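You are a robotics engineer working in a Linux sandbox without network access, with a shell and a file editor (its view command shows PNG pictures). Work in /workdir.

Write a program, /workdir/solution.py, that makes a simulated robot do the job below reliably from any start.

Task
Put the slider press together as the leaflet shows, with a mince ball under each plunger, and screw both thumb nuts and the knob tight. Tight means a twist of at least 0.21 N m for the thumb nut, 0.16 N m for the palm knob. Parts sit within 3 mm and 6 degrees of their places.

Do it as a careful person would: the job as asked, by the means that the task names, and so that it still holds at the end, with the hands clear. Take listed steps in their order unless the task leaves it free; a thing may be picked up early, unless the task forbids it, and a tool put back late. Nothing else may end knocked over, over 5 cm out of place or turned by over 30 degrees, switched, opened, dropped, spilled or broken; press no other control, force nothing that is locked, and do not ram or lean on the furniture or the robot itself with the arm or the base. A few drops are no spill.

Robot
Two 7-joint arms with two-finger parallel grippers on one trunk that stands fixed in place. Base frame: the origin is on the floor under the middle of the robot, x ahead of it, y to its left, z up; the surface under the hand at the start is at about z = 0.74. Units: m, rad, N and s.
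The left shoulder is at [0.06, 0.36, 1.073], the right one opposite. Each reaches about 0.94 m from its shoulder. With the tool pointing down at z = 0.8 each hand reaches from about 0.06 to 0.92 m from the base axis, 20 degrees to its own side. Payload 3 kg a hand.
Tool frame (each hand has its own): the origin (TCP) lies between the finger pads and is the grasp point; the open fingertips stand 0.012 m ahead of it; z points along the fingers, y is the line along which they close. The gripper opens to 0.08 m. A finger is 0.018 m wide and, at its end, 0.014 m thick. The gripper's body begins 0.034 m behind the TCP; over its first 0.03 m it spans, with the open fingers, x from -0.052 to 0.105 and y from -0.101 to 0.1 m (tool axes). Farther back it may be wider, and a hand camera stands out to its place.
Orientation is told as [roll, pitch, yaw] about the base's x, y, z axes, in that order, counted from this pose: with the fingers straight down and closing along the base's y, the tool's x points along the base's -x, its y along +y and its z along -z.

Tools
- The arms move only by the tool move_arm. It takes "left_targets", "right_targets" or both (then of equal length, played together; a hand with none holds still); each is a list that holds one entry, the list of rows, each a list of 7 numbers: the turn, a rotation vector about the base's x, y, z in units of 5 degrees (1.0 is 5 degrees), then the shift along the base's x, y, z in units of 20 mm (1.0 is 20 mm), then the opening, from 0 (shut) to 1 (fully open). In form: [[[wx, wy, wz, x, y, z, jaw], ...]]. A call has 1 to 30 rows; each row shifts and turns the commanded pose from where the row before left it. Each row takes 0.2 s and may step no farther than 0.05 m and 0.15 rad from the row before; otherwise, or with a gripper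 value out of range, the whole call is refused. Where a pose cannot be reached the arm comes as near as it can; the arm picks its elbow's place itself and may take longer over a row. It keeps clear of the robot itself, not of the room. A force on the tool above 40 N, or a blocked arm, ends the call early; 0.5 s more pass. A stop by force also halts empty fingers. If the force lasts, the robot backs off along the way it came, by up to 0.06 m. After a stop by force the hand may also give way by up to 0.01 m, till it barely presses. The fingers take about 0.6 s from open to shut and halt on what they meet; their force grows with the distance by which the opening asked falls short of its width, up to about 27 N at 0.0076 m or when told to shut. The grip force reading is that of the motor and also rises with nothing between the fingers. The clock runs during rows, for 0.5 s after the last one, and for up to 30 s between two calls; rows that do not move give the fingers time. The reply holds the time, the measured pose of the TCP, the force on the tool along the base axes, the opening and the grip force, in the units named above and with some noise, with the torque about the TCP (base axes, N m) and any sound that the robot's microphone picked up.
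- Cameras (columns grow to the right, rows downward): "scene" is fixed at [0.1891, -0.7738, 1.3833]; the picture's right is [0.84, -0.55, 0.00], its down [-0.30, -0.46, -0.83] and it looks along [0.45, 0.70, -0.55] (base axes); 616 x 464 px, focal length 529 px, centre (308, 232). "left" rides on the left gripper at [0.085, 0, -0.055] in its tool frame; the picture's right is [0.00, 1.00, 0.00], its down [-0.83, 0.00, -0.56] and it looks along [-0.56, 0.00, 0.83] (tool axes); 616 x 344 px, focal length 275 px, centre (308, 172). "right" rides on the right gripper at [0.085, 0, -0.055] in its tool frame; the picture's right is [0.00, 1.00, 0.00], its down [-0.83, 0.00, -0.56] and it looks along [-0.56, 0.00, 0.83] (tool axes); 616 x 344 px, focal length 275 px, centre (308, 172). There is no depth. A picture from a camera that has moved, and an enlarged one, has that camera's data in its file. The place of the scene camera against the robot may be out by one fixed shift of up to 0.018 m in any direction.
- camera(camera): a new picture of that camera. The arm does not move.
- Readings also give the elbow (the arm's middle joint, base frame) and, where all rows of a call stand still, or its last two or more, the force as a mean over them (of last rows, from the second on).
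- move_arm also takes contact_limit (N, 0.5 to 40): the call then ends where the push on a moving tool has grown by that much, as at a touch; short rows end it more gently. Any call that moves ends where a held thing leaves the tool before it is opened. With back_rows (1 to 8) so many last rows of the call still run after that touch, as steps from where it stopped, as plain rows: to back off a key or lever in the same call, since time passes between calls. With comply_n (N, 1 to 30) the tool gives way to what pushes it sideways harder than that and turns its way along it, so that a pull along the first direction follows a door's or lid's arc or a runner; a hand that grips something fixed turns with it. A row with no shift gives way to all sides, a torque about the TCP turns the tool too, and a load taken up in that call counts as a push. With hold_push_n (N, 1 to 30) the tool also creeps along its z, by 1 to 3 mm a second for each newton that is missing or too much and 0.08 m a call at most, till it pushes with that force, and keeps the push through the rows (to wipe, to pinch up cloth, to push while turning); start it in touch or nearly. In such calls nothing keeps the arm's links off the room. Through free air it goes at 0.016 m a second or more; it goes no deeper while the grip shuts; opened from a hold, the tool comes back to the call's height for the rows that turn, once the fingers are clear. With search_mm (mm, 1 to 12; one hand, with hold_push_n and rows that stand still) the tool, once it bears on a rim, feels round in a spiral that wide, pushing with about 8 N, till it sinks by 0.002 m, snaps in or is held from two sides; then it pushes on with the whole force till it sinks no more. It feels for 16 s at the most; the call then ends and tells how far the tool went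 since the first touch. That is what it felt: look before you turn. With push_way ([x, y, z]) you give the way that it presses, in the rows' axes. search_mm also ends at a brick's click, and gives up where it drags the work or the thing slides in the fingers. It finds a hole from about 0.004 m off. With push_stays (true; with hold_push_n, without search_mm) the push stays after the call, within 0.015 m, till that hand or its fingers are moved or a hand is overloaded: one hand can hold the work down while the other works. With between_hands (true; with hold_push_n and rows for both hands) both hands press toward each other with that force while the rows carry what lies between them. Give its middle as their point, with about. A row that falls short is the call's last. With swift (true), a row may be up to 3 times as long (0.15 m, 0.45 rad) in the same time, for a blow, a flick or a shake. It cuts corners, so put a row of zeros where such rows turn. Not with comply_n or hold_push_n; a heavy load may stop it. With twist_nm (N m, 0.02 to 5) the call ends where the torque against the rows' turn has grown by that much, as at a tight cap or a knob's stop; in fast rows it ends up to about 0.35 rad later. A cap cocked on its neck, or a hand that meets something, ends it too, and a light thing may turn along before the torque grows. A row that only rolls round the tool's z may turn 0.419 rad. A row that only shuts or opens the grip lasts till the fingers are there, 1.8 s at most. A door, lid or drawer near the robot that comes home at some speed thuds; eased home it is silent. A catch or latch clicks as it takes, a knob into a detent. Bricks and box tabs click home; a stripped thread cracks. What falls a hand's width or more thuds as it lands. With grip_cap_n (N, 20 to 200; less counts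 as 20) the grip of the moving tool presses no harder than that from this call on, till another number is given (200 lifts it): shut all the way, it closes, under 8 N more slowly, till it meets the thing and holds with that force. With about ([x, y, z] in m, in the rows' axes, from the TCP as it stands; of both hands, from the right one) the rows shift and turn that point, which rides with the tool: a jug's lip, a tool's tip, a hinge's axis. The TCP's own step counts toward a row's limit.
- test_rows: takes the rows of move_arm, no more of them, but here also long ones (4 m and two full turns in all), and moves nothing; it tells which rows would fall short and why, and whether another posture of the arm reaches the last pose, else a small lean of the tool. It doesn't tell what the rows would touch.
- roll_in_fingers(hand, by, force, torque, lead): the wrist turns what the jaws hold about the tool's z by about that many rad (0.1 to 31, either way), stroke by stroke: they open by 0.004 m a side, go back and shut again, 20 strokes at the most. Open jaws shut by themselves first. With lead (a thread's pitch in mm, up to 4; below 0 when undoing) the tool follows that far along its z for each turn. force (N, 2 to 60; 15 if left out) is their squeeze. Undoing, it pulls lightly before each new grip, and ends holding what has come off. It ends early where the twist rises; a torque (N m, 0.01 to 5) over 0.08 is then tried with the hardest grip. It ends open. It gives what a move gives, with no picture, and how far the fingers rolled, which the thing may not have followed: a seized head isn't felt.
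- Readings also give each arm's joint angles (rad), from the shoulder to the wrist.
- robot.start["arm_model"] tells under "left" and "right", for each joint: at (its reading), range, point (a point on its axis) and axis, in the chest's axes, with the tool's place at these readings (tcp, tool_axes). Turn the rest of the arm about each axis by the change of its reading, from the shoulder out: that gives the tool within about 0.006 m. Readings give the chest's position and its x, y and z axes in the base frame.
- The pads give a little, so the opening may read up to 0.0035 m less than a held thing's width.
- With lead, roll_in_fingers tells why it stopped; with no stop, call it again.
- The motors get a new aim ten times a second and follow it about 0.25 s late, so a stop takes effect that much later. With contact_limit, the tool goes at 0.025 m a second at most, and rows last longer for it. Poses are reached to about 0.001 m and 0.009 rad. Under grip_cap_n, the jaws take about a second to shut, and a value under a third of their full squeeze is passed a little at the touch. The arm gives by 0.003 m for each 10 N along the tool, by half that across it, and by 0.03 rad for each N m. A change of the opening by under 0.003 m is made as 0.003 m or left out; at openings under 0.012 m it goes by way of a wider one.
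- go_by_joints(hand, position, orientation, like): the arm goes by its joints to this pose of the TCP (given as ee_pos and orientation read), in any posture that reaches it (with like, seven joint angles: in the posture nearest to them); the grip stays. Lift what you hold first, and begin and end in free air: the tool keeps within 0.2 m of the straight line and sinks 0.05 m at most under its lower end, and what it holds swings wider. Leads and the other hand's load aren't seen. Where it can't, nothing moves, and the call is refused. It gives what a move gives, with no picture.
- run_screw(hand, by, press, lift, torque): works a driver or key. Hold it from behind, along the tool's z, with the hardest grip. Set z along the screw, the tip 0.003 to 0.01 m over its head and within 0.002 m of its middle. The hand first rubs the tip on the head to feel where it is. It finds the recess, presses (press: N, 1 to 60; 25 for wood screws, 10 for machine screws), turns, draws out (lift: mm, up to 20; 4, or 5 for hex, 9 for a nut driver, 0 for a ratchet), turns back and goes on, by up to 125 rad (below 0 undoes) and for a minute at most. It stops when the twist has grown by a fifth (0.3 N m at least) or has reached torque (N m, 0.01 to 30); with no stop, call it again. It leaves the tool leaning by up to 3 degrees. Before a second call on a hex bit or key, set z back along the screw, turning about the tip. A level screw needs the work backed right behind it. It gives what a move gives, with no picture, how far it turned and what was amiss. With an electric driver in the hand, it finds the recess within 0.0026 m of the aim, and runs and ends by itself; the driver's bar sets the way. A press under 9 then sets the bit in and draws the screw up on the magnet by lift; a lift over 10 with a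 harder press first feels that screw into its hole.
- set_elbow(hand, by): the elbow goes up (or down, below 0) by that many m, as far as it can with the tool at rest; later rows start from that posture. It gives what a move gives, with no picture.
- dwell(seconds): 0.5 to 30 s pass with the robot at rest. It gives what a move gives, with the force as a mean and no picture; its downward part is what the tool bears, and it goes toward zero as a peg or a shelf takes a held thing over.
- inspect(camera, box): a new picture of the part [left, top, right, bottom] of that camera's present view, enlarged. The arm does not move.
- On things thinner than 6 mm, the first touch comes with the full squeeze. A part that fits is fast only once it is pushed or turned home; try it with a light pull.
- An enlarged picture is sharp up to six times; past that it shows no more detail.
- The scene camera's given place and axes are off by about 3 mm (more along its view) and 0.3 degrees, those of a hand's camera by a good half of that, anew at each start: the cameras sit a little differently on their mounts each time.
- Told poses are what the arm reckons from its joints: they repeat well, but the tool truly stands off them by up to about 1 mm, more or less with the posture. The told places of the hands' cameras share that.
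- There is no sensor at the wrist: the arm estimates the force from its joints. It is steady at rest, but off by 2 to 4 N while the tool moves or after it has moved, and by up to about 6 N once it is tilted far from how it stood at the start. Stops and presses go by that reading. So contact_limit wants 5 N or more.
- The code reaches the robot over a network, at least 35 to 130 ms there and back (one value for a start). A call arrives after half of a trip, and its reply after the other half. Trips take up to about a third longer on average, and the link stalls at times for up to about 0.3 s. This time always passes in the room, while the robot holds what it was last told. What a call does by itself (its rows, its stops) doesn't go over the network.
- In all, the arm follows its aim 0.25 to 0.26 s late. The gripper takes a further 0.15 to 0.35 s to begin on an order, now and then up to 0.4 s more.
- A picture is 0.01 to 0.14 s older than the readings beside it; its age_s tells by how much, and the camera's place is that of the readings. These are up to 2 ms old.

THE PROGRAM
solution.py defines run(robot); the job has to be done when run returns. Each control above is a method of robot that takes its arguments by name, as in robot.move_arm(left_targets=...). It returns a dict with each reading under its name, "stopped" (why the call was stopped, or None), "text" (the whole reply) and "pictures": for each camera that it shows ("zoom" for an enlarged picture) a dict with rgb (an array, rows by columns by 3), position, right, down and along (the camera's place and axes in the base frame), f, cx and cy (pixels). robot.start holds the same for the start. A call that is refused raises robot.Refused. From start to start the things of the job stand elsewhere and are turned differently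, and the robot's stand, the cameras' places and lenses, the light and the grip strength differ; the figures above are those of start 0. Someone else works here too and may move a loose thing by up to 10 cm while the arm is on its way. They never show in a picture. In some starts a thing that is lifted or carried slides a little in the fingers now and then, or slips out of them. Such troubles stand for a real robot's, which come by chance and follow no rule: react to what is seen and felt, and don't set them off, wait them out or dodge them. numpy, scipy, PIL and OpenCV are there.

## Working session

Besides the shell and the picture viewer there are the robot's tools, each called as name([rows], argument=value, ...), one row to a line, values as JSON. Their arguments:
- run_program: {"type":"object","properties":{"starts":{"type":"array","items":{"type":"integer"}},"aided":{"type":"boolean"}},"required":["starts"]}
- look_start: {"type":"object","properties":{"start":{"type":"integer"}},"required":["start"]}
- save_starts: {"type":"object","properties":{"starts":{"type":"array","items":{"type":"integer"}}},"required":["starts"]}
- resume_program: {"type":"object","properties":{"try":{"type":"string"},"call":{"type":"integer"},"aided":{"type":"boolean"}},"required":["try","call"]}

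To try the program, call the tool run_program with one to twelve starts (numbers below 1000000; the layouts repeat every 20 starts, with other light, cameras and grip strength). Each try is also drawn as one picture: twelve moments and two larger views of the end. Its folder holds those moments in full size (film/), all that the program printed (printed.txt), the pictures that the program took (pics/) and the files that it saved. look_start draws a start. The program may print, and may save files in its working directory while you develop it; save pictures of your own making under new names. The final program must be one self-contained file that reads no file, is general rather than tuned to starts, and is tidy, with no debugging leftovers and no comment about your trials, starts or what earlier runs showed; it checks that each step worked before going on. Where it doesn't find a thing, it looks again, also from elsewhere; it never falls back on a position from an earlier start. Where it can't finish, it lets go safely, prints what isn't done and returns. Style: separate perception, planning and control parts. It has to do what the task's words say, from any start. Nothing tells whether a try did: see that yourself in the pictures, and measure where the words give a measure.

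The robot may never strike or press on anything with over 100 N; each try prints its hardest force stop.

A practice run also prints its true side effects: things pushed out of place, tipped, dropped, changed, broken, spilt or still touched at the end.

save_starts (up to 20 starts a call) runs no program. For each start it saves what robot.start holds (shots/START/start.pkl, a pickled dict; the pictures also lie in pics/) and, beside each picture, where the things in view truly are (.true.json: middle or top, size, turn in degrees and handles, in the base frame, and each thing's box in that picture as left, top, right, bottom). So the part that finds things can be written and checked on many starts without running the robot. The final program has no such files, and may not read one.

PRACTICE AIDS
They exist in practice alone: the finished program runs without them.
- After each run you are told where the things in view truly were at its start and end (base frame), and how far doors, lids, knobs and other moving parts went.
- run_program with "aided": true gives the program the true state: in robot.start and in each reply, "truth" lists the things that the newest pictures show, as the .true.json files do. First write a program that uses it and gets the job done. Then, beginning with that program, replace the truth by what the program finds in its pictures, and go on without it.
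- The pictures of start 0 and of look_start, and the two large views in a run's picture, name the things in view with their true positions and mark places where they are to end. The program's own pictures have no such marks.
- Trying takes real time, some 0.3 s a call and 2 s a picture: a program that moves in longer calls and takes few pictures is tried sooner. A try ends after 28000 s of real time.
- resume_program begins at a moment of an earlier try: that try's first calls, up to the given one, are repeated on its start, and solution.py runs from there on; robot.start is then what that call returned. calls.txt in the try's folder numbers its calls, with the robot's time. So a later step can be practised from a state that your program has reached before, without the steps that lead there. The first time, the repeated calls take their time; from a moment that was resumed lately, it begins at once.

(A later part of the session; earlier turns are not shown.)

run_program(starts=[100,101,102,103,104,105,106,107,108,109,110,111])

```text
start 100: the program ran to its end; ended at 1552 s after 765 calls; force stops 0; side effects: none; picture: runs/043_start100/film.png
truly, at the start (base frame, m): press base middle [0.583, -0.089, 0.817], turned -89.0 degrees; lifter disc middle [0.37, -0.113, 0.746], turned -137.0 degrees; mould ring middle [0.701, -0.091, 0.773], turned 113.0 degrees; mince ball middle [0.393, -0.319, 0.76], turned -161.0 degrees; plunger middle [0.638, 0.255, 0.761], turned -70.0 degrees; lifter disc middle [0.408, 0.423, 0.746], turned 173.0 degrees; mould ring middle [0.614, 0.141, 0.773], turned -178.0 degrees; mince ball middle [0.571, -0.452, 0.766], turned -55.0 degrees; plunger middle [0.687, 0.111, 0.761], turned 86.0 degrees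; lifter disc middle [0.423, 0.311, 0.746], turned 36.0 degrees; mould ring middle [0.754, 0.254, 0.773], turned -163.0 degrees; mince ball middle [0.708, -0.216, 0.76], turned 104.0 degrees; plunger middle [0.665, 0.379, 0.761], turned -107.0 degrees; press bar middle [0.452, -0.042, 0.753], turned -86.0 degrees; press spring middle [0.759, -0.438, 0.789], turned -14.0 degrees; guide bush middle [0.47, -0.262, 0.75], turned -72.0 degrees
truly, at the end (base frame, m): press base middle [0.581, -0.088, 0.817], turned -89.0 degrees; mould ring middle [0.583, -0.168, 0.791], turned 152.0 degrees; plunger middle [0.581, -0.089, 0.831], turned -107.0 degrees; mould ring middle [0.581, -0.088, 0.791], turned -162.0 degrees; plunger middle [0.584, -0.168, 0.831], turned 94.0 degrees; mould ring middle [0.58, -0.008, 0.791], turned 146.0 degrees; plunger middle [0.58, -0.008, 0.831], turned -166.0 degrees; press bar middle [0.581, -0.088, 0.869], turned -89.0 degrees; press spring middle [0.583, -0.223, 0.807], turned 9.0 degrees; guide bush middle [0.583, -0.223, 0.868], turned -71.0 degrees; press spring middle [0.579, 0.048, 0.807], turned -156.0 degrees; guide bush middle [0.579, 0.047, 0.868], turned -62.0 degrees; thumb nut middle [0.583, -0.223, 0.887], turned -8.0 degrees; thumb nut middle [0.579, 0.047, 0.887], turned 125.0 degrees; palm knob middle [0.581, -0.088, 0.892], turned 75.0 degrees; mince plate middle [0.503, -0.443, 0.747], turned 91.0 degrees
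The press is put together.

start 101: the program ran to its end; ended at 1654 s after 834 calls; force stops 0; side effects: none; picture: runs/043_start101/film.png
truly, at the start (base frame, m): press base middle [0.519, -0.141, 0.817], turned -89.0 degrees; lifter disc middle [0.53, 0.074, 0.746], turned -71.0 degrees; mould ring middle [0.801, 0.086, 0.773], turned -6.0 degrees; mince ball middle [0.705, -0.432, 0.76], turned -102.0 degrees; lifter disc middle [0.421, 0.15, 0.746], turned 80.0 degrees; mould ring middle [0.614, 0.094, 0.773], turned -82.0 degrees; mince ball middle [0.501, -0.438, 0.765], turned -18.0 degrees; plunger middle [0.639, -0.028, 0.761], turned -96.0 degrees; mould ring middle [0.524, 0.317, 0.773], turned -96.0 degrees; mince ball middle [0.683, -0.196, 0.76], turned -106.0 degrees; plunger middle [0.522, 0.198, 0.761], turned -123.0 degrees; press bar middle [0.425, -0.143, 0.753], turned -89.0 degrees; press spring middle [0.64, -0.578, 0.789], turned 152.0 degrees; guide bush middle [0.363, -0.148, 0.75], turned -77.0 degrees; press spring middle [0.692, -0.362, 0.753], turned 93.0 degrees; thumb nut middle [0.407, 0.047, 0.748], turned 176.0 degrees
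truly, at the end (base frame, m): press base middle [0.518, -0.141, 0.817], turned -89.0 degrees; mould ring middle [0.518, -0.14, 0.791], turned -27.0 degrees; plunger middle [0.516, -0.06, 0.831], turned -117.0 degrees; mould ring middle [0.52, -0.221, 0.791], turned -58.0 degrees; plunger middle [0.52, -0.221, 0.831], turned -88.0 degrees; mould ring middle [0.517, -0.06, 0.791], turned -147.0 degrees; plunger middle [0.518, -0.14, 0.831], turned -144.0 degrees; press bar middle [0.518, -0.141, 0.869], turned -89.0 degrees; press spring middle [0.515, -0.006, 0.807], turned -154.0 degrees; guide bush middle [0.52, -0.276, 0.868], turned -97.0 degrees; press spring middle [0.521, -0.274, 0.807], turned 21.0 degrees; guide bush middle [0.516, -0.006, 0.868], turned -67.0 degrees; thumb nut middle [0.521, -0.276, 0.887], turned 126.0 degrees; thumb nut middle [0.516, -0.006, 0.887], turned -146.0 degrees; palm knob middle [0.518, -0.141, 0.892], turned -69.0 degrees; mince plate middle [0.468, -0.455, 0.747], turned 84.0 degrees
Looking again: the right arm cannot follow its way.
The press is put together.

start 102: the program ran to its end; ended at 1592 s after 787 calls; force stops 0; side effects: none; picture: runs/043_start102/film.png
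truly, at the start (base frame, m): press base middle [0.552, -0.137, 0.817], turned -101.0 degrees; lifter disc middle [0.272, 0.1, 0.746], turned 102.0 degrees; mould ring middle [0.59, 0.075, 0.773], turned 90.0 degrees; mince ball middle [0.523, -0.342, 0.76], turned 3.0 degrees; plunger middle [0.682, -0.103, 0.761], turned 102.0 degrees; lifter disc middle [0.412, 0.323, 0.746], turned 118.0 degrees; mould ring middle [0.754, 0.185, 0.773], turned 89.0 degrees; mince ball middle [0.682, -0.336, 0.76], turned 160.0 degrees; plunger middle [0.636, 0.152, 0.761], turned -91.0 degrees; lifter disc middle [0.371, 0.208, 0.746], turned 178.0 degrees; mould ring middle [0.465, 0.143, 0.773], turned -37.0 degrees; mince ball middle [0.491, -0.607, 0.76], turned 122.0 degrees; plunger middle [0.52, 0.374, 0.761], turned 52.0 degrees; press bar middle [0.387, -0.183, 0.753], turned -89.0 degrees; press spring middle [0.707, -0.462, 0.789], turned -41.0 degrees; guide bush middle [0.314, -0.307, 0.75], turned 42.0 degrees
truly, at the end (base frame, m): press base middle [0.552, -0.137, 0.817], turned -101.0 degrees; mould ring middle [0.536, -0.216, 0.791], turned 101.0 degrees; plunger middle [0.536, -0.216, 0.831], turned 8.0 degrees; mould ring middle [0.552, -0.137, 0.791], turned 55.0 degrees; plunger middle [0.552, -0.138, 0.831], turned -116.0 degrees; mould ring middle [0.567, -0.058, 0.791], turned -79.0 degrees; plunger middle [0.567, -0.058, 0.831], turned -19.0 degrees; press bar middle [0.552, -0.138, 0.869], turned -101.0 degrees; press spring middle [0.579, -0.003, 0.807], turned 6.0 degrees; guide bush middle [0.525, -0.27, 0.868], turned 36.0 degrees; press spring middle [0.524, -0.269, 0.807], turned -55.0 degrees; guide bush middle [0.578, -0.005, 0.868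], turned 98.0 degrees; thumb nut middle [0.525, -0.27, 0.887], turned -13.0 degrees; thumb nut middle [0.578, -0.005, 0.887], turned 124.0 degrees; palm knob middle [0.552, -0.138, 0.892], turned -45.0 degrees; mince plate middle [0.465, -0.45, 0.747], turned 90.0 degrees
Looking again: the mince ball is not where it was.
The press is put together.

start 103: the program ran to its end; ended at 1560 s after 756 calls; force stops 0; side effects: none; picture: runs/043_start103/film.png
truly, at the start (base frame, m): press base middle [0.634, -0.055, 0.817], turned -95.0 degrees; lifter disc middle [0.402, 0.205, 0.746], turned 114.0 degrees; mould ring middle [0.777, 0.237, 0.773], turned -82.0 degrees; mince ball middle [0.603, -0.522, 0.76], turned -116.0 degrees; plunger middle [0.772, 0.001, 0.761], turned -176.0 degrees; lifter disc middle [0.548, 0.272, 0.746], turned 47.0 degrees; mould ring middle [0.779, 0.397, 0.773], turned 113.0 degrees; mince ball middle [0.497, -0.362, 0.766], turned 45.0 degrees; plunger middle [0.642, 0.228, 0.761], turned 33.0 degrees; lifter disc middle [0.463, 0.349, 0.746], turned 98.0 degrees; mould ring middle [0.602, 0.472, 0.773], turned -136.0 degrees; mince ball middle [0.391, -0.159, 0.76], turned 65.0 degrees; plunger middle [0.459, 0.129, 0.761], turned -91.0 degrees; press bar middle [0.517, -0.077, 0.753], turned -86.0 degrees; press spring middle [0.741, -0.132, 0.789], turned 115.0 degrees; guide bush middle [0.444, -0.008, 0.75], turned 43.0 degrees
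truly, at the end (base frame, m): press base middle [0.632, -0.056, 0.817], turned -95.0 degrees; mould ring middle [0.625, -0.137, 0.791], turned -21.0 degrees; plunger middle [0.626, -0.137, 0.831], turned 66.0 degrees; mould ring middle [0.639, 0.024, 0.791], turned 48.0 degrees; plunger middle [0.631, -0.056, 0.831], turned 12.0 degrees; mould ring middle [0.631, -0.056, 0.791], turned 174.0 degrees; plunger middle [0.639, 0.024, 0.831], turned -126.0 degrees; press bar middle [0.632, -0.056, 0.869], turned -95.0 degrees; press spring middle [0.643, 0.079, 0.807], turned 158.0 degrees; guide bush middle [0.644, 0.079, 0.868], turned 68.0 degrees; press spring middle [0.62, -0.191, 0.807], turned -69.0 degrees; guide bush middle [0.619, -0.191, 0.868], turned -134.0 degrees; thumb nut middle [0.644, 0.078, 0.887], turned -165.0 degrees; thumb nut middle [0.619, -0.191, 0.887], turned 47.0 degrees; palm knob middle [0.632, -0.056, 0.892], turned -30.0 degrees; mince plate middle [0.565, -0.35, 0.747], turned 90.0 degrees
The press is put together.

start 104: the program ran to its end; ended at 1715 s after 849 calls; force stops 0; side effects: none; picture: runs/043_start104/film.png
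truly, at the start (base frame, m): press base middle [0.637, -0.139, 0.817], turned -85.0 degrees; lifter disc middle [0.742, 0.181, 0.746], turned 122.0 degrees; mould ring middle [0.773, -0.09, 0.773], turned -7.0 degrees; mince ball middle [0.78, -0.318, 0.76], turned -17.0 degrees; plunger middle [0.518, 0.34, 0.761], turned -165.0 degrees; lifter disc middle [0.755, 0.061, 0.746], turned -148.0 degrees; mould ring middle [0.404, 0.186, 0.773], turned -173.0 degrees; mince ball middle [0.784, -0.53, 0.76], turned -97.0 degrees; plunger middle [0.682, 0.274, 0.761], turned 163.0 degrees; lifter disc middle [0.556, 0.153, 0.746], turned -130.0 degrees; mould ring middle [0.764, 0.322, 0.773], turned 86.0 degrees; mince ball middle [0.62, -0.606, 0.76], turned -165.0 degrees; plunger middle [0.443, 0.001, 0.761], turned 105.0 degrees; press bar middle [0.525, -0.13, 0.753], turned -93.0 degrees; press spring middle [0.874, -0.407, 0.789], turned -139.0 degrees; guide bush middle [0.396, -0.265, 0.75], turned 177.0 degrees
truly, at the end (base frame, m): press base middle [0.637, -0.139, 0.817], turned -85.0 degrees; mould ring middle [0.643, -0.219, 0.791], turned 36.0 degrees; plunger middle [0.636, -0.139, 0.831], turned 155.0 degrees; mould ring middle [0.636, -0.139, 0.791], turned 177.0 degrees; plunger middle [0.63, -0.06, 0.831], turned 116.0 degrees; mould ring middle [0.63, -0.059, 0.791], turned 31.0 degrees; plunger middle [0.644, -0.218, 0.831], turned 126.0 degrees; press bar middle [0.637, -0.139, 0.869], turned -85.0 degrees; press spring middle [0.649, -0.274, 0.807], turned -127.0 degrees; guide bush middle [0.625, -0.005, 0.868], turned -161.0 degrees; press spring middle [0.624, -0.004, 0.807], turned 68.0 degrees; guide bush middle [0.648, -0.274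, 0.868], turned 178.0 degrees; thumb nut middle [0.625, -0.004, 0.887], turned 118.0 degrees; thumb nut middle [0.648, -0.273, 0.887], turned 154.0 degrees; palm knob middle [0.637, -0.139, 0.892], turned -176.0 degrees; mince plate middle [0.565, -0.45, 0.747], turned 90.0 degrees
Looking again: the left arm did not get where it was sent.
The press is put together.

start 105: the program ran to its end; ended at 1538 s after 778 calls; force stops 0; side effects: none; picture: runs/043_start105/film.png
truly, at the start (base frame, m): press base middle [0.604, -0.053, 0.817], turned -90.0 degrees; lifter disc middle [0.37, 0.287, 0.746], turned 87.0 degrees; mould ring middle [0.56, 0.182, 0.773], turned -42.0 degrees; mince ball middle [0.505, -0.419, 0.765], turned 3.0 degrees; plunger middle [0.799, 0.282, 0.761], turned -13.0 degrees; lifter disc middle [0.427, 0.393, 0.746], turned 156.0 degrees; mould ring middle [0.715, 0.064, 0.773], turned 150.0 degrees; mince ball middle [0.753, -0.407, 0.76], turned -103.0 degrees; plunger middle [0.578, 0.335, 0.761], turned -28.0 degrees; lifter disc middle [0.463, 0.249, 0.746], turned 166.0 degrees; mould ring middle [0.769, 0.378, 0.773], turned -29.0 degrees; mince ball middle [0.581, -0.295, 0.76], turned 89.0 degrees; plunger middle [0.363, 0.202, 0.761], turned 10.0 degrees; press bar middle [0.466, -0.052, 0.753], turned -96.0 degrees; press spring middle [0.831, -0.372, 0.789], turned 162.0 degrees; guide bush middle [0.682, 0.205, 0.75], turned -30.0 degrees
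truly, at the end (base frame, m): press base middle [0.604, -0.053, 0.817], turned -90.0 degrees; mould ring middle [0.604, -0.053, 0.791], turned -57.0 degrees; plunger middle [0.604, -0.053, 0.831], turned -43.0 degrees; mould ring middle [0.605, -0.133, 0.791], turned 179.0 degrees; plunger middle [0.603, 0.026, 0.831], turned -87.0 degrees; mould ring middle [0.604, 0.027, 0.791], turned -89.0 degrees; plunger middle [0.605, -0.133, 0.831], turned -13.0 degrees; press bar middle [0.604, -0.052, 0.869], turned -90.0 degrees; press spring middle [0.604, -0.189, 0.807], turned 179.0 degrees; guide bush middle [0.604, 0.082, 0.868], turned -38.0 degrees; guide bush middle [0.604, -0.188, 0.868], turned -121.0 degrees; thumb nut middle [0.604, 0.082, 0.887], turned -53.0 degrees; thumb nut middle [0.604, -0.188, 0.887], turned -7.0 degrees; palm knob middle [0.604, -0.052, 0.892], turned 141.0 degrees; mince plate middle [0.49, -0.369, 0.747], turned 95.0 degrees
Looking again: the press bar is not where it was.
The press is put together.

start 106: the program ran to its end; ended at 829 s after 661 calls; force stops 1, the hardest at 56 N; side effects: none; picture: runs/043_start106/film.png
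truly, at the start (base frame, m): press base middle [0.572, 0.041, 0.817], turned -89.0 degrees; lifter disc middle [0.745, 0.125, 0.746], turned 139.0 degrees; mould ring middle [0.751, 0.275, 0.773], turned -40.0 degrees; plunger middle [0.556, 0.37, 0.761], turned -177.0 degrees; lifter disc middle [0.474, 0.277, 0.746], turned -157.0 degrees; mould ring middle [0.55, 0.481, 0.773], turned 19.0 degrees; mince ball middle [0.361, -0.115, 0.76], turned 93.0 degrees; plunger middle [0.365, 0.312, 0.761], turned -64.0 degrees; lifter disc middle [0.445, 0.423, 0.746], turned 25.0 degrees; mould ring middle [0.533, 0.568, 0.773], turned -8.0 degrees; mince ball middle [0.689, -0.003, 0.76], turned 125.0 degrees; plunger middle [0.646, 0.439, 0.761], turned 102.0 degrees; press bar middle [0.476, 0.029, 0.753], turned -92.0 degrees; press spring middle [0.689, -0.083, 0.789], turned -42.0 degrees; guide bush middle [0.361, 0.208, 0.75], turned -122.0 degrees; press spring middle [0.817, -0.211, 0.789], turned 88.0 degrees
truly, at the end (base frame, m): press base middle [0.572, 0.041, 0.817], turned -89.0 degrees; mould ring middle [0.573, -0.039, 0.791], turned -83.0 degrees; plunger middle [0.571, 0.04, 0.831], turned 154.0 degrees; mould ring middle [0.57, 0.12, 0.791], turned -56.0 degrees; plunger middle [0.57, 0.12, 0.831], turned 110.0 degrees; mould ring middle [0.572, 0.04, 0.791], turned -97.0 degrees; plunger middle [0.573, -0.039, 0.831], turned 161.0 degrees; press bar middle [0.495, 0.127, 0.753], turned -90.0 degrees; press spring middle [0.57, 0.175, 0.807], turned -25.0 degrees; guide bush middle [0.361, 0.208, 0.75], turned -122.0 degrees; press spring middle [0.575, -0.095, 0.807], turned 96.0 degrees; guide bush middle [0.375, 0.13, 0.75], turned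 83.0 degrees; thumb nut middle [0.371, 0.032, 0.748], turned -161.0 degrees; thumb nut middle [0.357, -0.222, 0.748], turned 2.0 degrees; palm knob middle [0.372, -0.039, 0.761], turned 30.0 degrees; leaflet middle [0.926, 0.089, 0.873], turned -86.0 degrees
Looking again: the left arm did not get where it was sent.
Looking again: the left arm did not get where it was sent.
CRASH n3-3.13.15/lib/python3.13/functools.py", line 1025, in __get__
    val = self.func(instance)
  File "solution.py", line 351, in rests
    heights = self.body.members[0][0].mass_heights()
              ^^^^^^^^^^^^^^^^^^^^^^^^^^^^^^^^^^^^
AttributeError: 'Slab' object has no attribute 'mass_heights'

start 107: the program ran to its end; ended at 1718 s after 814 calls; force stops 0; side effects: none; picture: runs/043_start107/film.png
truly, at the start (base frame, m): press base middle [0.583, -0.074, 0.817], turned -97.0 degrees; lifter disc middle [0.436, 0.179, 0.746], turned -136.0 degrees; mould ring middle [0.744, 0.139, 0.773], turned -165.0 degrees; mince ball middle [0.684, -0.462, 0.76], turned -44.0 degrees; plunger middle [0.369, -0.083, 0.761], turned -176.0 degrees; lifter disc middle [0.623, 0.193, 0.746], turned -3.0 degrees; mould ring middle [0.748, -0.062, 0.773], turned -77.0 degrees; mince ball middle [0.468, -0.382, 0.765], turned -132.0 degrees; plunger middle [0.385, 0.288, 0.761], turned 81.0 degrees; lifter disc middle [0.467, 0.368, 0.746], turned 152.0 degrees; mould ring middle [0.603, 0.283, 0.773], turned 20.0 degrees; mince ball middle [0.375, -0.322, 0.76], turned 174.0 degrees; plunger middle [0.577, 0.437, 0.761], turned -5.0 degrees; press bar middle [0.472, -0.057, 0.753], turned -90.0 degrees; press spring middle [0.584, -0.354, 0.763], turned -91.0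 degrees; guide bush middle [0.372, 0.006, 0.75], turned 25.0 degrees
truly, at the end (base frame, m): press base middle [0.583, -0.073, 0.817], turned -97.0 degrees; mould ring middle [0.592, 0.007, 0.791], turned 144.0 degrees; plunger middle [0.573, -0.153, 0.831], turned -168.0 degrees; mould ring middle [0.573, -0.153, 0.791], turned -47.0 degrees; plunger middle [0.584, -0.074, 0.831], turned 59.0 degrees; mould ring middle [0.583, -0.074, 0.791], turned -9.0 degrees; plunger middle [0.592, 0.006, 0.831], turned -79.0 degrees; press bar middle [0.583, -0.073, 0.869], turned -97.0 degrees; press spring middle [0.598, 0.06, 0.807], turned -175.0 degrees; guide bush middle [0.566, -0.208, 0.868], turned -10.0 degrees; press spring middle [0.564, -0.207, 0.807], turned -91.0 degrees; guide bush middle [0.599, 0.061, 0.868], turned 16.0 degrees; thumb nut middle [0.566, -0.207, 0.887], turned 138.0 degrees; thumb nut middle [0.6, 0.061, 0.887], turned -70.0 degrees; palm knob middle [0.583, -0.073, 0.892], turned -7.0 degrees; mince plate middle [0.515, -0.35, 0.747], turned 90.0 degrees
Looking again: the left arm did not get where it was sent.
Looking again: the right arm did not get where it was sent.
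The press is put together.

start 108: the program ran to its end; ended at 1613 s after 765 calls; force stops 0; side effects: none; picture: runs/043_start108/film.png
truly, at the start (base frame, m): press base middle [0.582, -0.114, 0.817], turned -88.0 degrees; lifter disc middle [0.586, 0.277, 0.746], turned 119.0 degrees; mould ring middle [0.693, 0.091, 0.773], turned -102.0 degrees; mince ball middle [0.477, -0.411, 0.765], turned 176.0 degrees; plunger middle [0.378, 0.103, 0.761], turned 126.0 degrees; lifter disc middle [0.499, 0.396, 0.746], turned -165.0 degrees; mould ring middle [0.72, 0.184, 0.773], turned 121.0 degrees; mince ball middle [0.748, -0.246, 0.76], turned 58.0 degrees; plunger middle [0.604, 0.155, 0.761], turned 82.0 degrees; lifter disc middle [0.398, 0.238, 0.746], turned 27.0 degrees; mould ring middle [0.492, 0.116, 0.773], turned 76.0 degrees; plunger middle [0.766, 0.324, 0.761], turned -131.0 degrees; press bar middle [0.443, -0.124, 0.753], turned 83.0 degrees; press spring middle [0.73, -0.366, 0.789], turned 2.0 degrees; guide bush middle [0.379, 0.375, 0.75], turned 16.0 degrees; press spring middle [0.804, -0.424, 0.789], turned 37.0 degrees
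truly, at the end (base frame, m): press base middle [0.583, -0.114, 0.817], turned -88.0 degrees; mould ring middle [0.586, -0.193, 0.791], turned -138.0 degrees; plunger middle [0.585, -0.193, 0.831], turned 136.0 degrees; mould ring middle [0.58, -0.034, 0.791], turned 47.0 degrees; mince ball middle [0.585, -0.193, 0.79], turned 96.0 degrees; plunger middle [0.583, -0.114, 0.831], turned 61.0 degrees; mould ring middle [0.583, -0.114, 0.791], turned 62.0 degrees; plunger middle [0.581, -0.034, 0.831], turned 171.0 degrees; press bar middle [0.582, -0.114, 0.869], turned 92.0 degrees; press spring middle [0.588, -0.249, 0.807], turned 24.0 degrees; press spring middle [0.579, 0.021, 0.807], turned 79.0 degrees; guide bush middle [0.587, -0.248, 0.868], turned -6.0 degrees; thumb nut middle [0.588, -0.249, 0.887], turned 165.0 degrees; thumb nut middle [0.578, 0.021, 0.887], turned -153.0 degrees; palm knob middle [0.582, -0.114, 0.892], turned 132.0 degrees; mince plate middle [0.489, -0.432, 0.747], turned 92.0 degrees
Looking again: the mould ring is not where it was.
The press is put together.

start 109: the program ran to its end; ended at 1639 s after 780 calls; force stops 0; side effects: none; picture: runs/043_start109/film.png
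truly, at the start (base frame, m): press base middle [0.521, -0.036, 0.817], turned -86.0 degrees; lifter disc middle [0.4, 0.175, 0.746], turned 85.0 degrees; mould ring middle [0.663, 0.043, 0.773], turned 7.0 degrees; plunger middle [0.459, 0.36, 0.761], turned -107.0 degrees; lifter disc middle [0.336, 0.411, 0.746], turned 6.0 degrees; mould ring middle [0.538, 0.305, 0.773], turned -2.0 degrees; mince ball middle [0.738, -0.431, 0.76], turned -94.0 degrees; plunger middle [0.682, 0.136, 0.761], turned -123.0 degrees; lifter disc middle [0.31, 0.18, 0.746], turned 120.0 degrees; mould ring middle [0.666, 0.314, 0.773], turned -139.0 degrees; plunger middle [0.31, 0.291, 0.761], turned -103.0 degrees; press bar middle [0.404, -0.047, 0.753], turned -87.0 degrees; press spring middle [0.711, -0.281, 0.789], turned 32.0 degrees; guide bush middle [0.311, -0.193, 0.75], turned -26.0 degrees; press spring middle [0.707, -0.086, 0.789], turned 47.0 degrees; guide bush middle [0.426, 0.251, 0.75], turned -114.0 degrees
truly, at the end (base frame, m): press base middle [0.52, -0.035, 0.817], turned -86.0 degrees; mould ring middle [0.525, -0.115, 0.791], turned 33.0 degrees; plunger middle [0.525, -0.114, 0.831], turned 17.0 degrees; mould ring middle [0.519, -0.035, 0.791], turned -27.0 degrees; plunger middle [0.52, -0.035, 0.831], turned -141.0 degrees; mould ring middle [0.515, 0.045, 0.791], turned 173.0 degrees; plunger middle [0.515, 0.045, 0.831], turned -128.0 degrees; press bar middle [0.52, -0.035, 0.869], turned -86.0 degrees; press spring middle [0.53, -0.169, 0.807], turned 44.0 degrees; guide bush middle [0.53, -0.169, 0.868], turned -6.0 degrees; press spring middle [0.511, 0.101, 0.807], turned 52.0 degrees; thumb nut middle [0.51, 0.1, 0.887], turned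 -38.0 degrees; thumb nut middle [0.53, -0.169, 0.887], turned -7.0 degrees; palm knob middle [0.52, -0.035, 0.892], turned 95.0 degrees; mince plate middle [0.456, -0.379, 0.747], turned 103.0 degrees
Looking again: the mould ring is not where it was.
The press is put together.

start 110: the program ran to its end; ended at 1676 s after 827 calls; force stops 0; side effects: none; picture: runs/043_start110/film.png
truly, at the start (base frame, m): press base middle [0.49, -0.126, 0.817], turned -93.0 degrees; lifter disc middle [0.244, 0.13, 0.746], turned -89.0 degrees; mould ring middle [0.602, -0.062, 0.773], turned -14.0 degrees; mince ball middle [0.29, -0.106, 0.76], turned 10.0 degrees; plunger middle [0.509, 0.115, 0.761], turned -43.0 degrees; lifter disc middle [0.461, 0.437, 0.746], turned 55.0 degrees; mould ring middle [0.601, 0.166, 0.773], turned 70.0 degrees; mince ball middle [0.282, -0.387, 0.76], turned 178.0 degrees; plunger middle [0.381, 0.273, 0.761], turned -65.0 degrees; lifter disc middle [0.277, 0.273, 0.746], turned 138.0 degrees; mould ring middle [0.589, 0.322, 0.773], turned 173.0 degrees; mince ball middle [0.652, -0.365, 0.76], turned 154.0 degrees; plunger middle [0.461, 0.242, 0.761], turned 80.0 degrees; press bar middle [0.361, -0.115, 0.753], turned -90.0 degrees; press spring middle [0.583, -0.275, 0.789], turned -76.0 degrees; guide bush middle [0.319, 0.151, 0.75], turned 8.0 degrees
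truly, at the end (base frame, m): press base middle [0.489, -0.125, 0.817], turned -92.0 degrees; mould ring middle [0.485, -0.206, 0.791], turned 14.0 degrees; mince ball middle [0.485, -0.204, 0.79], turned 25.0 degrees; plunger middle [0.485, -0.205, 0.831], turned -31.0 degrees; lifter disc middle [0.492, -0.046, 0.764], turned 96.0 degrees; mould ring middle [0.493, -0.045, 0.791], turned 31.0 degrees; plunger middle [0.493, -0.045, 0.831], turned -112.0 degrees; mould ring middle [0.488, -0.125, 0.791], turned 133.0 degrees; plunger middle [0.488, -0.125, 0.831], turned 48.0 degrees; press bar middle [0.489, -0.125, 0.869], turned -92.0 degrees; press spring middle [0.494, 0.009, 0.807], turned -48.0 degrees; guide bush middle [0.494, 0.01, 0.868], turned -9.0 degrees; press spring middle [0.482, -0.261, 0.807], turned 0.0 degrees; guide bush middle [0.483, -0.26, 0.868], turned 117.0 degrees; thumb nut middle [0.494, 0.01, 0.887], turned -179.0 degrees; thumb nut middle [0.483, -0.26, 0.887], turned -36.0 degrees
Looking again: the lifter disc is not where it was.
The press is put together.

start 111: the program ran to its end; ended at 1715 s after 828 calls; force stops 0; side effects: none; picture: runs/043_start111/film.png
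truly, at the start (base frame, m): press base middle [0.528, -0.1, 0.817], turned 90.0 degrees; lifter disc middle [0.39, 0.161, 0.746], turned -50.0 degrees; mould ring middle [0.667, 0.089, 0.773], turned 109.0 degrees; mince ball middle [0.477, -0.383, 0.765], turned -4.0 degrees; plunger middle [0.299, 0.159, 0.761], turned -16.0 degrees; lifter disc middle [0.396, 0.302, 0.746], turned -172.0 degrees; mould ring middle [0.482, 0.126, 0.773], turned 90.0 degrees; mince ball middle [0.317, -0.42, 0.76], turned 119.0 degrees; plunger middle [0.326, 0.383, 0.761], turned -34.0 degrees; lifter disc middle [0.681, 0.408, 0.746], turned -33.0 degrees; mould ring middle [0.491, 0.319, 0.773], turned 71.0 degrees; mince ball middle [0.679, -0.501, 0.76], turned -110.0 degrees; plunger middle [0.564, 0.225, 0.761], turned 157.0 degrees; press bar middle [0.433, -0.123, 0.753], turned -90.0 degrees; press spring middle [0.694, -0.348, 0.789], turned 142.0 degrees; guide bush middle [0.375, -0.006, 0.75], turned 1.0 degrees
truly, at the end (base frame, m): press base middle [0.528, -0.1, 0.817], turned 90.0 degrees; mould ring middle [0.529, -0.18, 0.791], turned 132.0 degrees; plunger middle [0.528, -0.101, 0.831], turned -23.0 degrees; mould ring middle [0.528, -0.101, 0.791], turned 75.0 degrees; plunger middle [0.529, -0.18, 0.831], turned 4.0 degrees; mould ring middle [0.527, -0.02, 0.791], turned 19.0 degrees; plunger middle [0.527, -0.02, 0.831], turned 113.0 degrees; press bar middle [0.528, -0.1, 0.869], turned -89.0 degrees; press spring middle [0.53, -0.237, 0.807], turned 160.0 degrees; press spring middle [0.526, 0.034, 0.807], turned 116.0 degrees; guide bush middle [0.529, -0.235, 0.868], turned 153.0 degrees; thumb nut middle [0.527, 0.035, 0.887], turned 120.0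 degrees; thumb nut middle [0.528, -0.235, 0.887], turned 56.0 degrees; palm knob middle [0.528, -0.1, 0.892], turned 76.0 degrees; mince plate middle [0.465, -0.405, 0.747], turned 90.0 degrees; peg holder middle [0.615, -0.38, 0.758], turned -90.0 degrees
Looking again: the left arm did not get where it was sent.
Looking again: the lifter disc slipped out of the fingers.
The press is put together.
```

View /workdir/runs/043_start106/film.png

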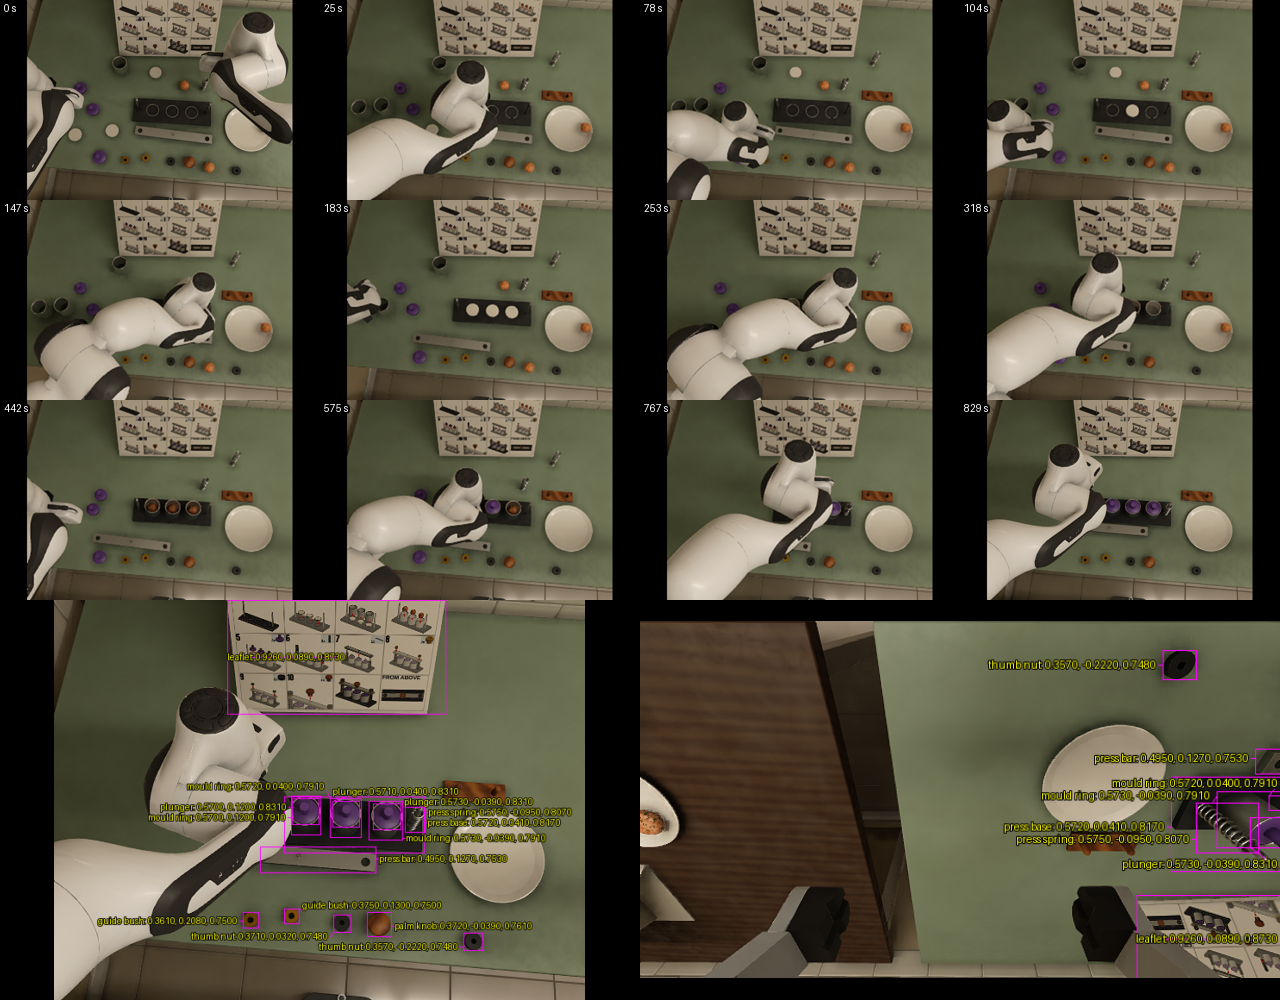

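```bash
cd /workdir; sed -n 60,78p runs/043_start106/trace.txt | cut -c1-220; sed -n 1,128p src/30_parts.py; sed -n 105,150p src/20_shapes.py
```

```text
[115 151]     fit#20 part disc sup0.84 n351 d [0.7 0.2 0.9] rot [-0.2 -0.  -0. ]
[115 151]     SEATED disc 
[115 151] TAKE bar left [474.5  25.5 740. ] yaw-92 lean0 tilt0
[118 156]     fit#21 part bar sup0.72 n330 d [ 3.  -0.5  1.6] rot [-0. -0. -0.]
[120 159]     move l [476.3  30.9  14.1] F [0.6 0.7 0.8] Tz0.25 gap49.9 gf0 
[120 159]     feel short0.9 drift [  0.2  -0.  -31.6]
[121 159]     fit#22 part bar sup0.72 n489 d [-0.7  0.   1.3] rot [-0. -0. -0.]
[123 161]     lineup 2 [0.2 0.5 0.4] [-0.3  0.1  0.1] yaw-92
[124 162]     move l [476.3  28.9  12.4] F [1.1 1.2 0.7] Tz0.11 gap35.9 gf28 
[125 162]     fit#23 held bar sup0.67 n123 d [0.  0.1 0. ] rot [ 0.2  0.  -0.1]
[125 162]     fit#24 held bar sup0.68 n123 d [-0.  -0.1 -0. ] rot [0.2 0.  0. ]
[126 164]     move l [476.9  30.6  32.1] F [ 0.1  0.2 -3.6] Tz-0.15 gap35.9 gf28 
[126 164] PUTDOWN bar (array([430., 190.]), 0)
[131 169]     move l [432.2 193.1  13.7] F [-0.6 -0.6 -2.3] Tz0.23 gap35.9 gf28 
[131 169]     feel short-0.6 drift [ -0.1  -0.3 -17.2]
[132 170]     move l [432.2 193.1  13.9] F [-0.6 -0.3  1.2] Tz0.02 gap43.9 gf0 
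[134 172]     fit#25 part bar sup0.66 n323 d [-2.4  0.1  1.2] rot [0.  0.  0.1]
[134 172] TAKE ring left [531.7 566.4 740. ] yaw52 lean0 tilt0
[137 178]     fit#26 part ring sup0.62 n476 d [-0.3  0.7  2.6] rot [0. 0. 0.]


@dataclass(eq=False)
class Kind:
    """A kind of part, and the material that it shows.

    While it stands, the fingers take it where it is width wide, the TCP hold above its foot.
    Otherwise they take it where it is widest, waist above its foot.
    """
    name: str
    body: Body
    height: float
    colour: str
    width: float = 0.0
    hold: float = 0.0
    waist: float = 0.0
    round: bool = False
    reversible: bool = False

    @cached_property
    def girth(self):
        return 2 * self.body.cloud[:, 0].max()

    @cached_property
    def rests(self):
        """For each whole degree of tilt: the tilt in which the part comes to rest from there."""
        heights = self.body.members[0][0].mass_heights()
        tilts = np.arange(181)
        for _ in range(180):
            near = np.clip(tilts[:, None] + [0, -1, 1], 0, 180)
            tilts = near[np.arange(181), heights[near].argmin(1)]
        return tilts

    def laid(self, xy, tilt, yaw, floor):
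        """The pose in which the part touches the floor, its middle over the spot."""
        pose = Pose([*xy, 0], turn(yaw * UP) @ turn([0, tilt, 0])) @ Pose(-self.height / 2 * UP)
        return pose.raised(floor - min(pose.apply(self.body.cloud)[:, 2].min(), pose.p[2]))

    def reversed(self, pose):
        return pose @ Pose(self.height * UP, turn([np.pi, 0, 0]))


@dataclass(eq=False)
class Thing:
    kind: Kind
    pose: Pose

    @property
    def middle(self):
        return self.pose.apply(self.kind.height / 2 * UP)

    @property
    def stands(self):
        return self.pose.tilt < 20 * DEG or not self.kind.round

    def cloud(self):
        return self.pose.apply(self.kind.body.cloud)


def part(name, colour, shape, width, hold, waist, reversible=False):
    return Kind(name, alone(shape), shape.bounds()[1, 2], colour, width * MM, hold * MM, waist * MM, True, reversible)


TABLE_Z = 0.74
BASE_TOP = 18 * MM
SEAT_PITCH = 80 * MM
POST_X = 135 * MM
BAR_FOOT = 116 * MM

SEAT = Lathe([(23.1, 0), (26.3, 0), (26.3, 2.5), (25.8, 3), (23.9, 3), (23.1, 2.2), (23.1, 0)],
             creases=(2, 3, 4, 5), rim=False)
POST = Lathe([(0, 0), (5, 0), (5, 119), (4, 120), (4, 136.2), (3.2, 137), (0, 137)], creases=(4, 5))
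STUD = rod(4, 12)
BASE = Kind("base", Body([(Slab(320, 100, 16), (0, 0, 0))]
                         + [(SEAT, (k * SEAT_PITCH, 0, BASE_TOP)) for k in (-1, 0, 1)]
                         + [(POST, (k * POST_X, 0, BASE_TOP)) for k in (-1, 1)]), 155 * MM, "black")
POSTS = Body(BASE.body.members[-2:])
DISC = part("lifter disc", "white", width=52.6, hold=16.5, waist=9, shape=Lathe(
    [(0, 0), (22.3, 0), (22.3, 3), (26.3, 3), (26.3, 11), (25.3, 12), (0, 12)], creases=(1, 3, 4, 5)))
RING = part("mould ring", "steel", width=60, hold=58, waist=56, reversible=True, shape=Lathe(
    [(27, 0), (30, 0), (30, 66), (27, 66), (27, 0)], creases=(1, 2, 3)))
BALL = part("mince ball", "warm", width=41, hold=27, waist=20.5, shape=Lathe(
    [(20.5 * np.sin(a), 20.5 - 20.5 * np.cos(a)) for a in np.linspace(0, np.pi, 25)], smooth=range(25)))
PLUNGER = part("plunger", "purple", width=18, hold=34, waist=8, shape=Lathe(
    [(0, 0), (25, 0), (26, 1), (26, 11), (25, 12), (9, 12), (9, 40), (8, 41), (0, 41)], creases=(1, 2, 3, 4, 6, 7)))
SPRING = part("spring", "steel", width=24, hold=99, waist=86, reversible=True, shape=Coil(
    9.7, 3.9, [(0, 2.8), (0.25, 3.2), (1, 6.4), (9, 91.6), (9.75, 94.8), (10, 95.2)]))
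BAR = Kind("press bar", Body([(Slab(310, 36, 14, holes=(-135, 135), hole_radius=9), (0, 0, 0)),
                              (STUD, (0, 0, 14 * MM))]), 14 * MM, "steel", width=36 * MM, hold=14.5 * MM)
BUSH = part("guide bush", "brass", width=28, hold=25.5, waist=17, shape=Lathe(
    [(5.4, 0), (7.4, 0), (8.4, 1), (8.4, 12), (13.3, 12), (14, 12.7), (14, 20.3), (13.3, 21), (6.2, 21),
     (5.4, 20.2), (5.4, 0)], creases=(0, 1, 2, 4, 5, 6, 7, 8, 9)))
NUT = part("thumb nut", "black", width=31.3, hold=16, waist=13, shape=Lathe(
    [(4.2, 0), (10, 0), (10, 5), (15.4, 5), (16.2, 5.8), (16.2, 16.2), (15.4, 17), (5, 17), (4.2, 16.2), (4.2, 0)],
    creases=(0, 1, 3, 4, 5, 6, 7, 8)))
KNOB = part("palm knob", "warm", width=44, hold=33, waist=30.5, shape=Lathe(
    [(0, 0), (11.8, 0), (11.8, 13), (21.5, 25), (21.5, 35.6), (20.4, 38), (18, 39.8), (11.8, 42.2), (0, 43.5)],
    creases=(1,), smooth=range(3, 8)))

PARTS = {DISC: 3, RING: 3, BALL: 3, PLUNGER: 3, SPRING: 2, BAR: 1, BUSH: 2, NUT: 2, KNOB: 1}

PLATE = Kind("plate", alone(Lathe([(0, 0), (65, 0), (96, 12), (96, 14), (80, 10), (65, 5), (0, 5)])),
             14 * MM, "white")
STAND = Kind("peg stand", Body([(Slab(130, 44, 8), (0, 0, 0))]
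                               + [(rod(7, 32), (k * 40 * MM, 0, 8 * MM)) for k in (-1, 1)]), 40 * MM, "warm")
LEAFLET_WIDTH = 420 * MM
LEAFLET = Kind("leaflet", alone(Slab(304, LEAFLET_WIDTH / MM, 4)), 4 * MM, "white")
LEAFLET_LEANING = Pose([75 * MM, 0, 132 * MM], turn([0, -60.5 * DEG, 0]))
CAMERA_PLACE = np.array([0.085, 0.0, -0.055])


def rest_height(point, props):
    """The height of what a thing at this point stands on."""
    for prop in props:
        x, y, _ = prop.pose.local(point)
        if prop.kind is STAND and abs(x) < 0.068 and abs(y) < 0.025:
            return TABLE_Z + 8 * MM
        if prop.kind is PLATE and np.hypot(x, y) < 0.095:
            return TABLE_Z + np.interp(np.hypot(x, y), [0.065, 0.095], [5 * MM, 14 * MM])
    return TABLE_Z


def finger_hulls(gap):
    """Convex pieces, in the tool's frame, that together cover the fingers with a small margin."""
    pad = box_corners(np.array([[-11, -2, -8], [11, 16.5, 14]]))
    shank = np.vstack([box_corners(np.array([[-12, 8, -9], [12, 18, -5]])),
                       box_corners(np.array([[-13, 14, -36], [13, 30, -26]]))])
    return [(piece * MM + [0, gap / 2, 0]) * [1, side, 1] for piece in (pad, shank) for side in (1, -1)]
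    """A flat block (sizes in mm) with holes along its middle line; its top face's edges show."""

    def __init__(self, length, width, height, holes=(), hole_radius=0.0):
        self.half = np.array([length, width]) * MM / 2
        self.height = height * MM
        self.holes = [x * MM for x in holes]
        self.hole_radius = hole_radius * MM

    def contains(self, points):
        inside = np.all(np.abs(points[..., :2]) < self.half - SKIN, -1)
        return inside & (points[..., 2] > SKIN) & (points[..., 2] < self.height - SKIN)

    def bounds(self):
        return np.array([[*-self.half, 0], [*self.half, self.height]])

    def cloud(self):
        x, y = (np.linspace(-h, h, int(2 * h / CLOUD_STEP) + 2) for h in self.half)
        return np.array([[a, b, self.height] for a in x for b in y])

    def edges(self, eye):
        corners = [[*(self.half * s), self.height] for s in ((1, 1), (-1, 1), (-1, -1), (1, -1))]
        return joined([line_edge(corners[i - 1], corners[i], 2.5 * EDGE_STEP) for i in range(4)]
                      + [circle_edge(self.hole_radius, self.height, (x, 0), EDGE_STEP / 2)
                         for x in self.holes])


class Coil:
    """A wire (sizes in mm) wound round the z axis; rise gives its height after so many turns."""

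    def __init__(self, radius, wire, rise):
        turns, heights = np.array(rise, float).T
        angle = np.arange(0, turns[-1], 1.5 * EDGE_STEP / (2 * np.pi * radius * MM)) * 2 * np.pi
        self.line = np.stack([radius * np.cos(angle), radius * np.sin(angle),
                              np.interp(angle / (2 * np.pi), turns, heights)], 1) * MM
        self.tangents = unit(np.gradient(self.line, axis=0))
        self.wire = wire * MM / 2
        self.envelope = rod(radius + wire / 2, heights[-1] + wire / 2)

    def contains(self, points):
        return self.envelope.contains(points)

    def bounds(self):
        return self.envelope.bounds()

    def mass_heights(self):
        return self.envelope.mass_heights()
```

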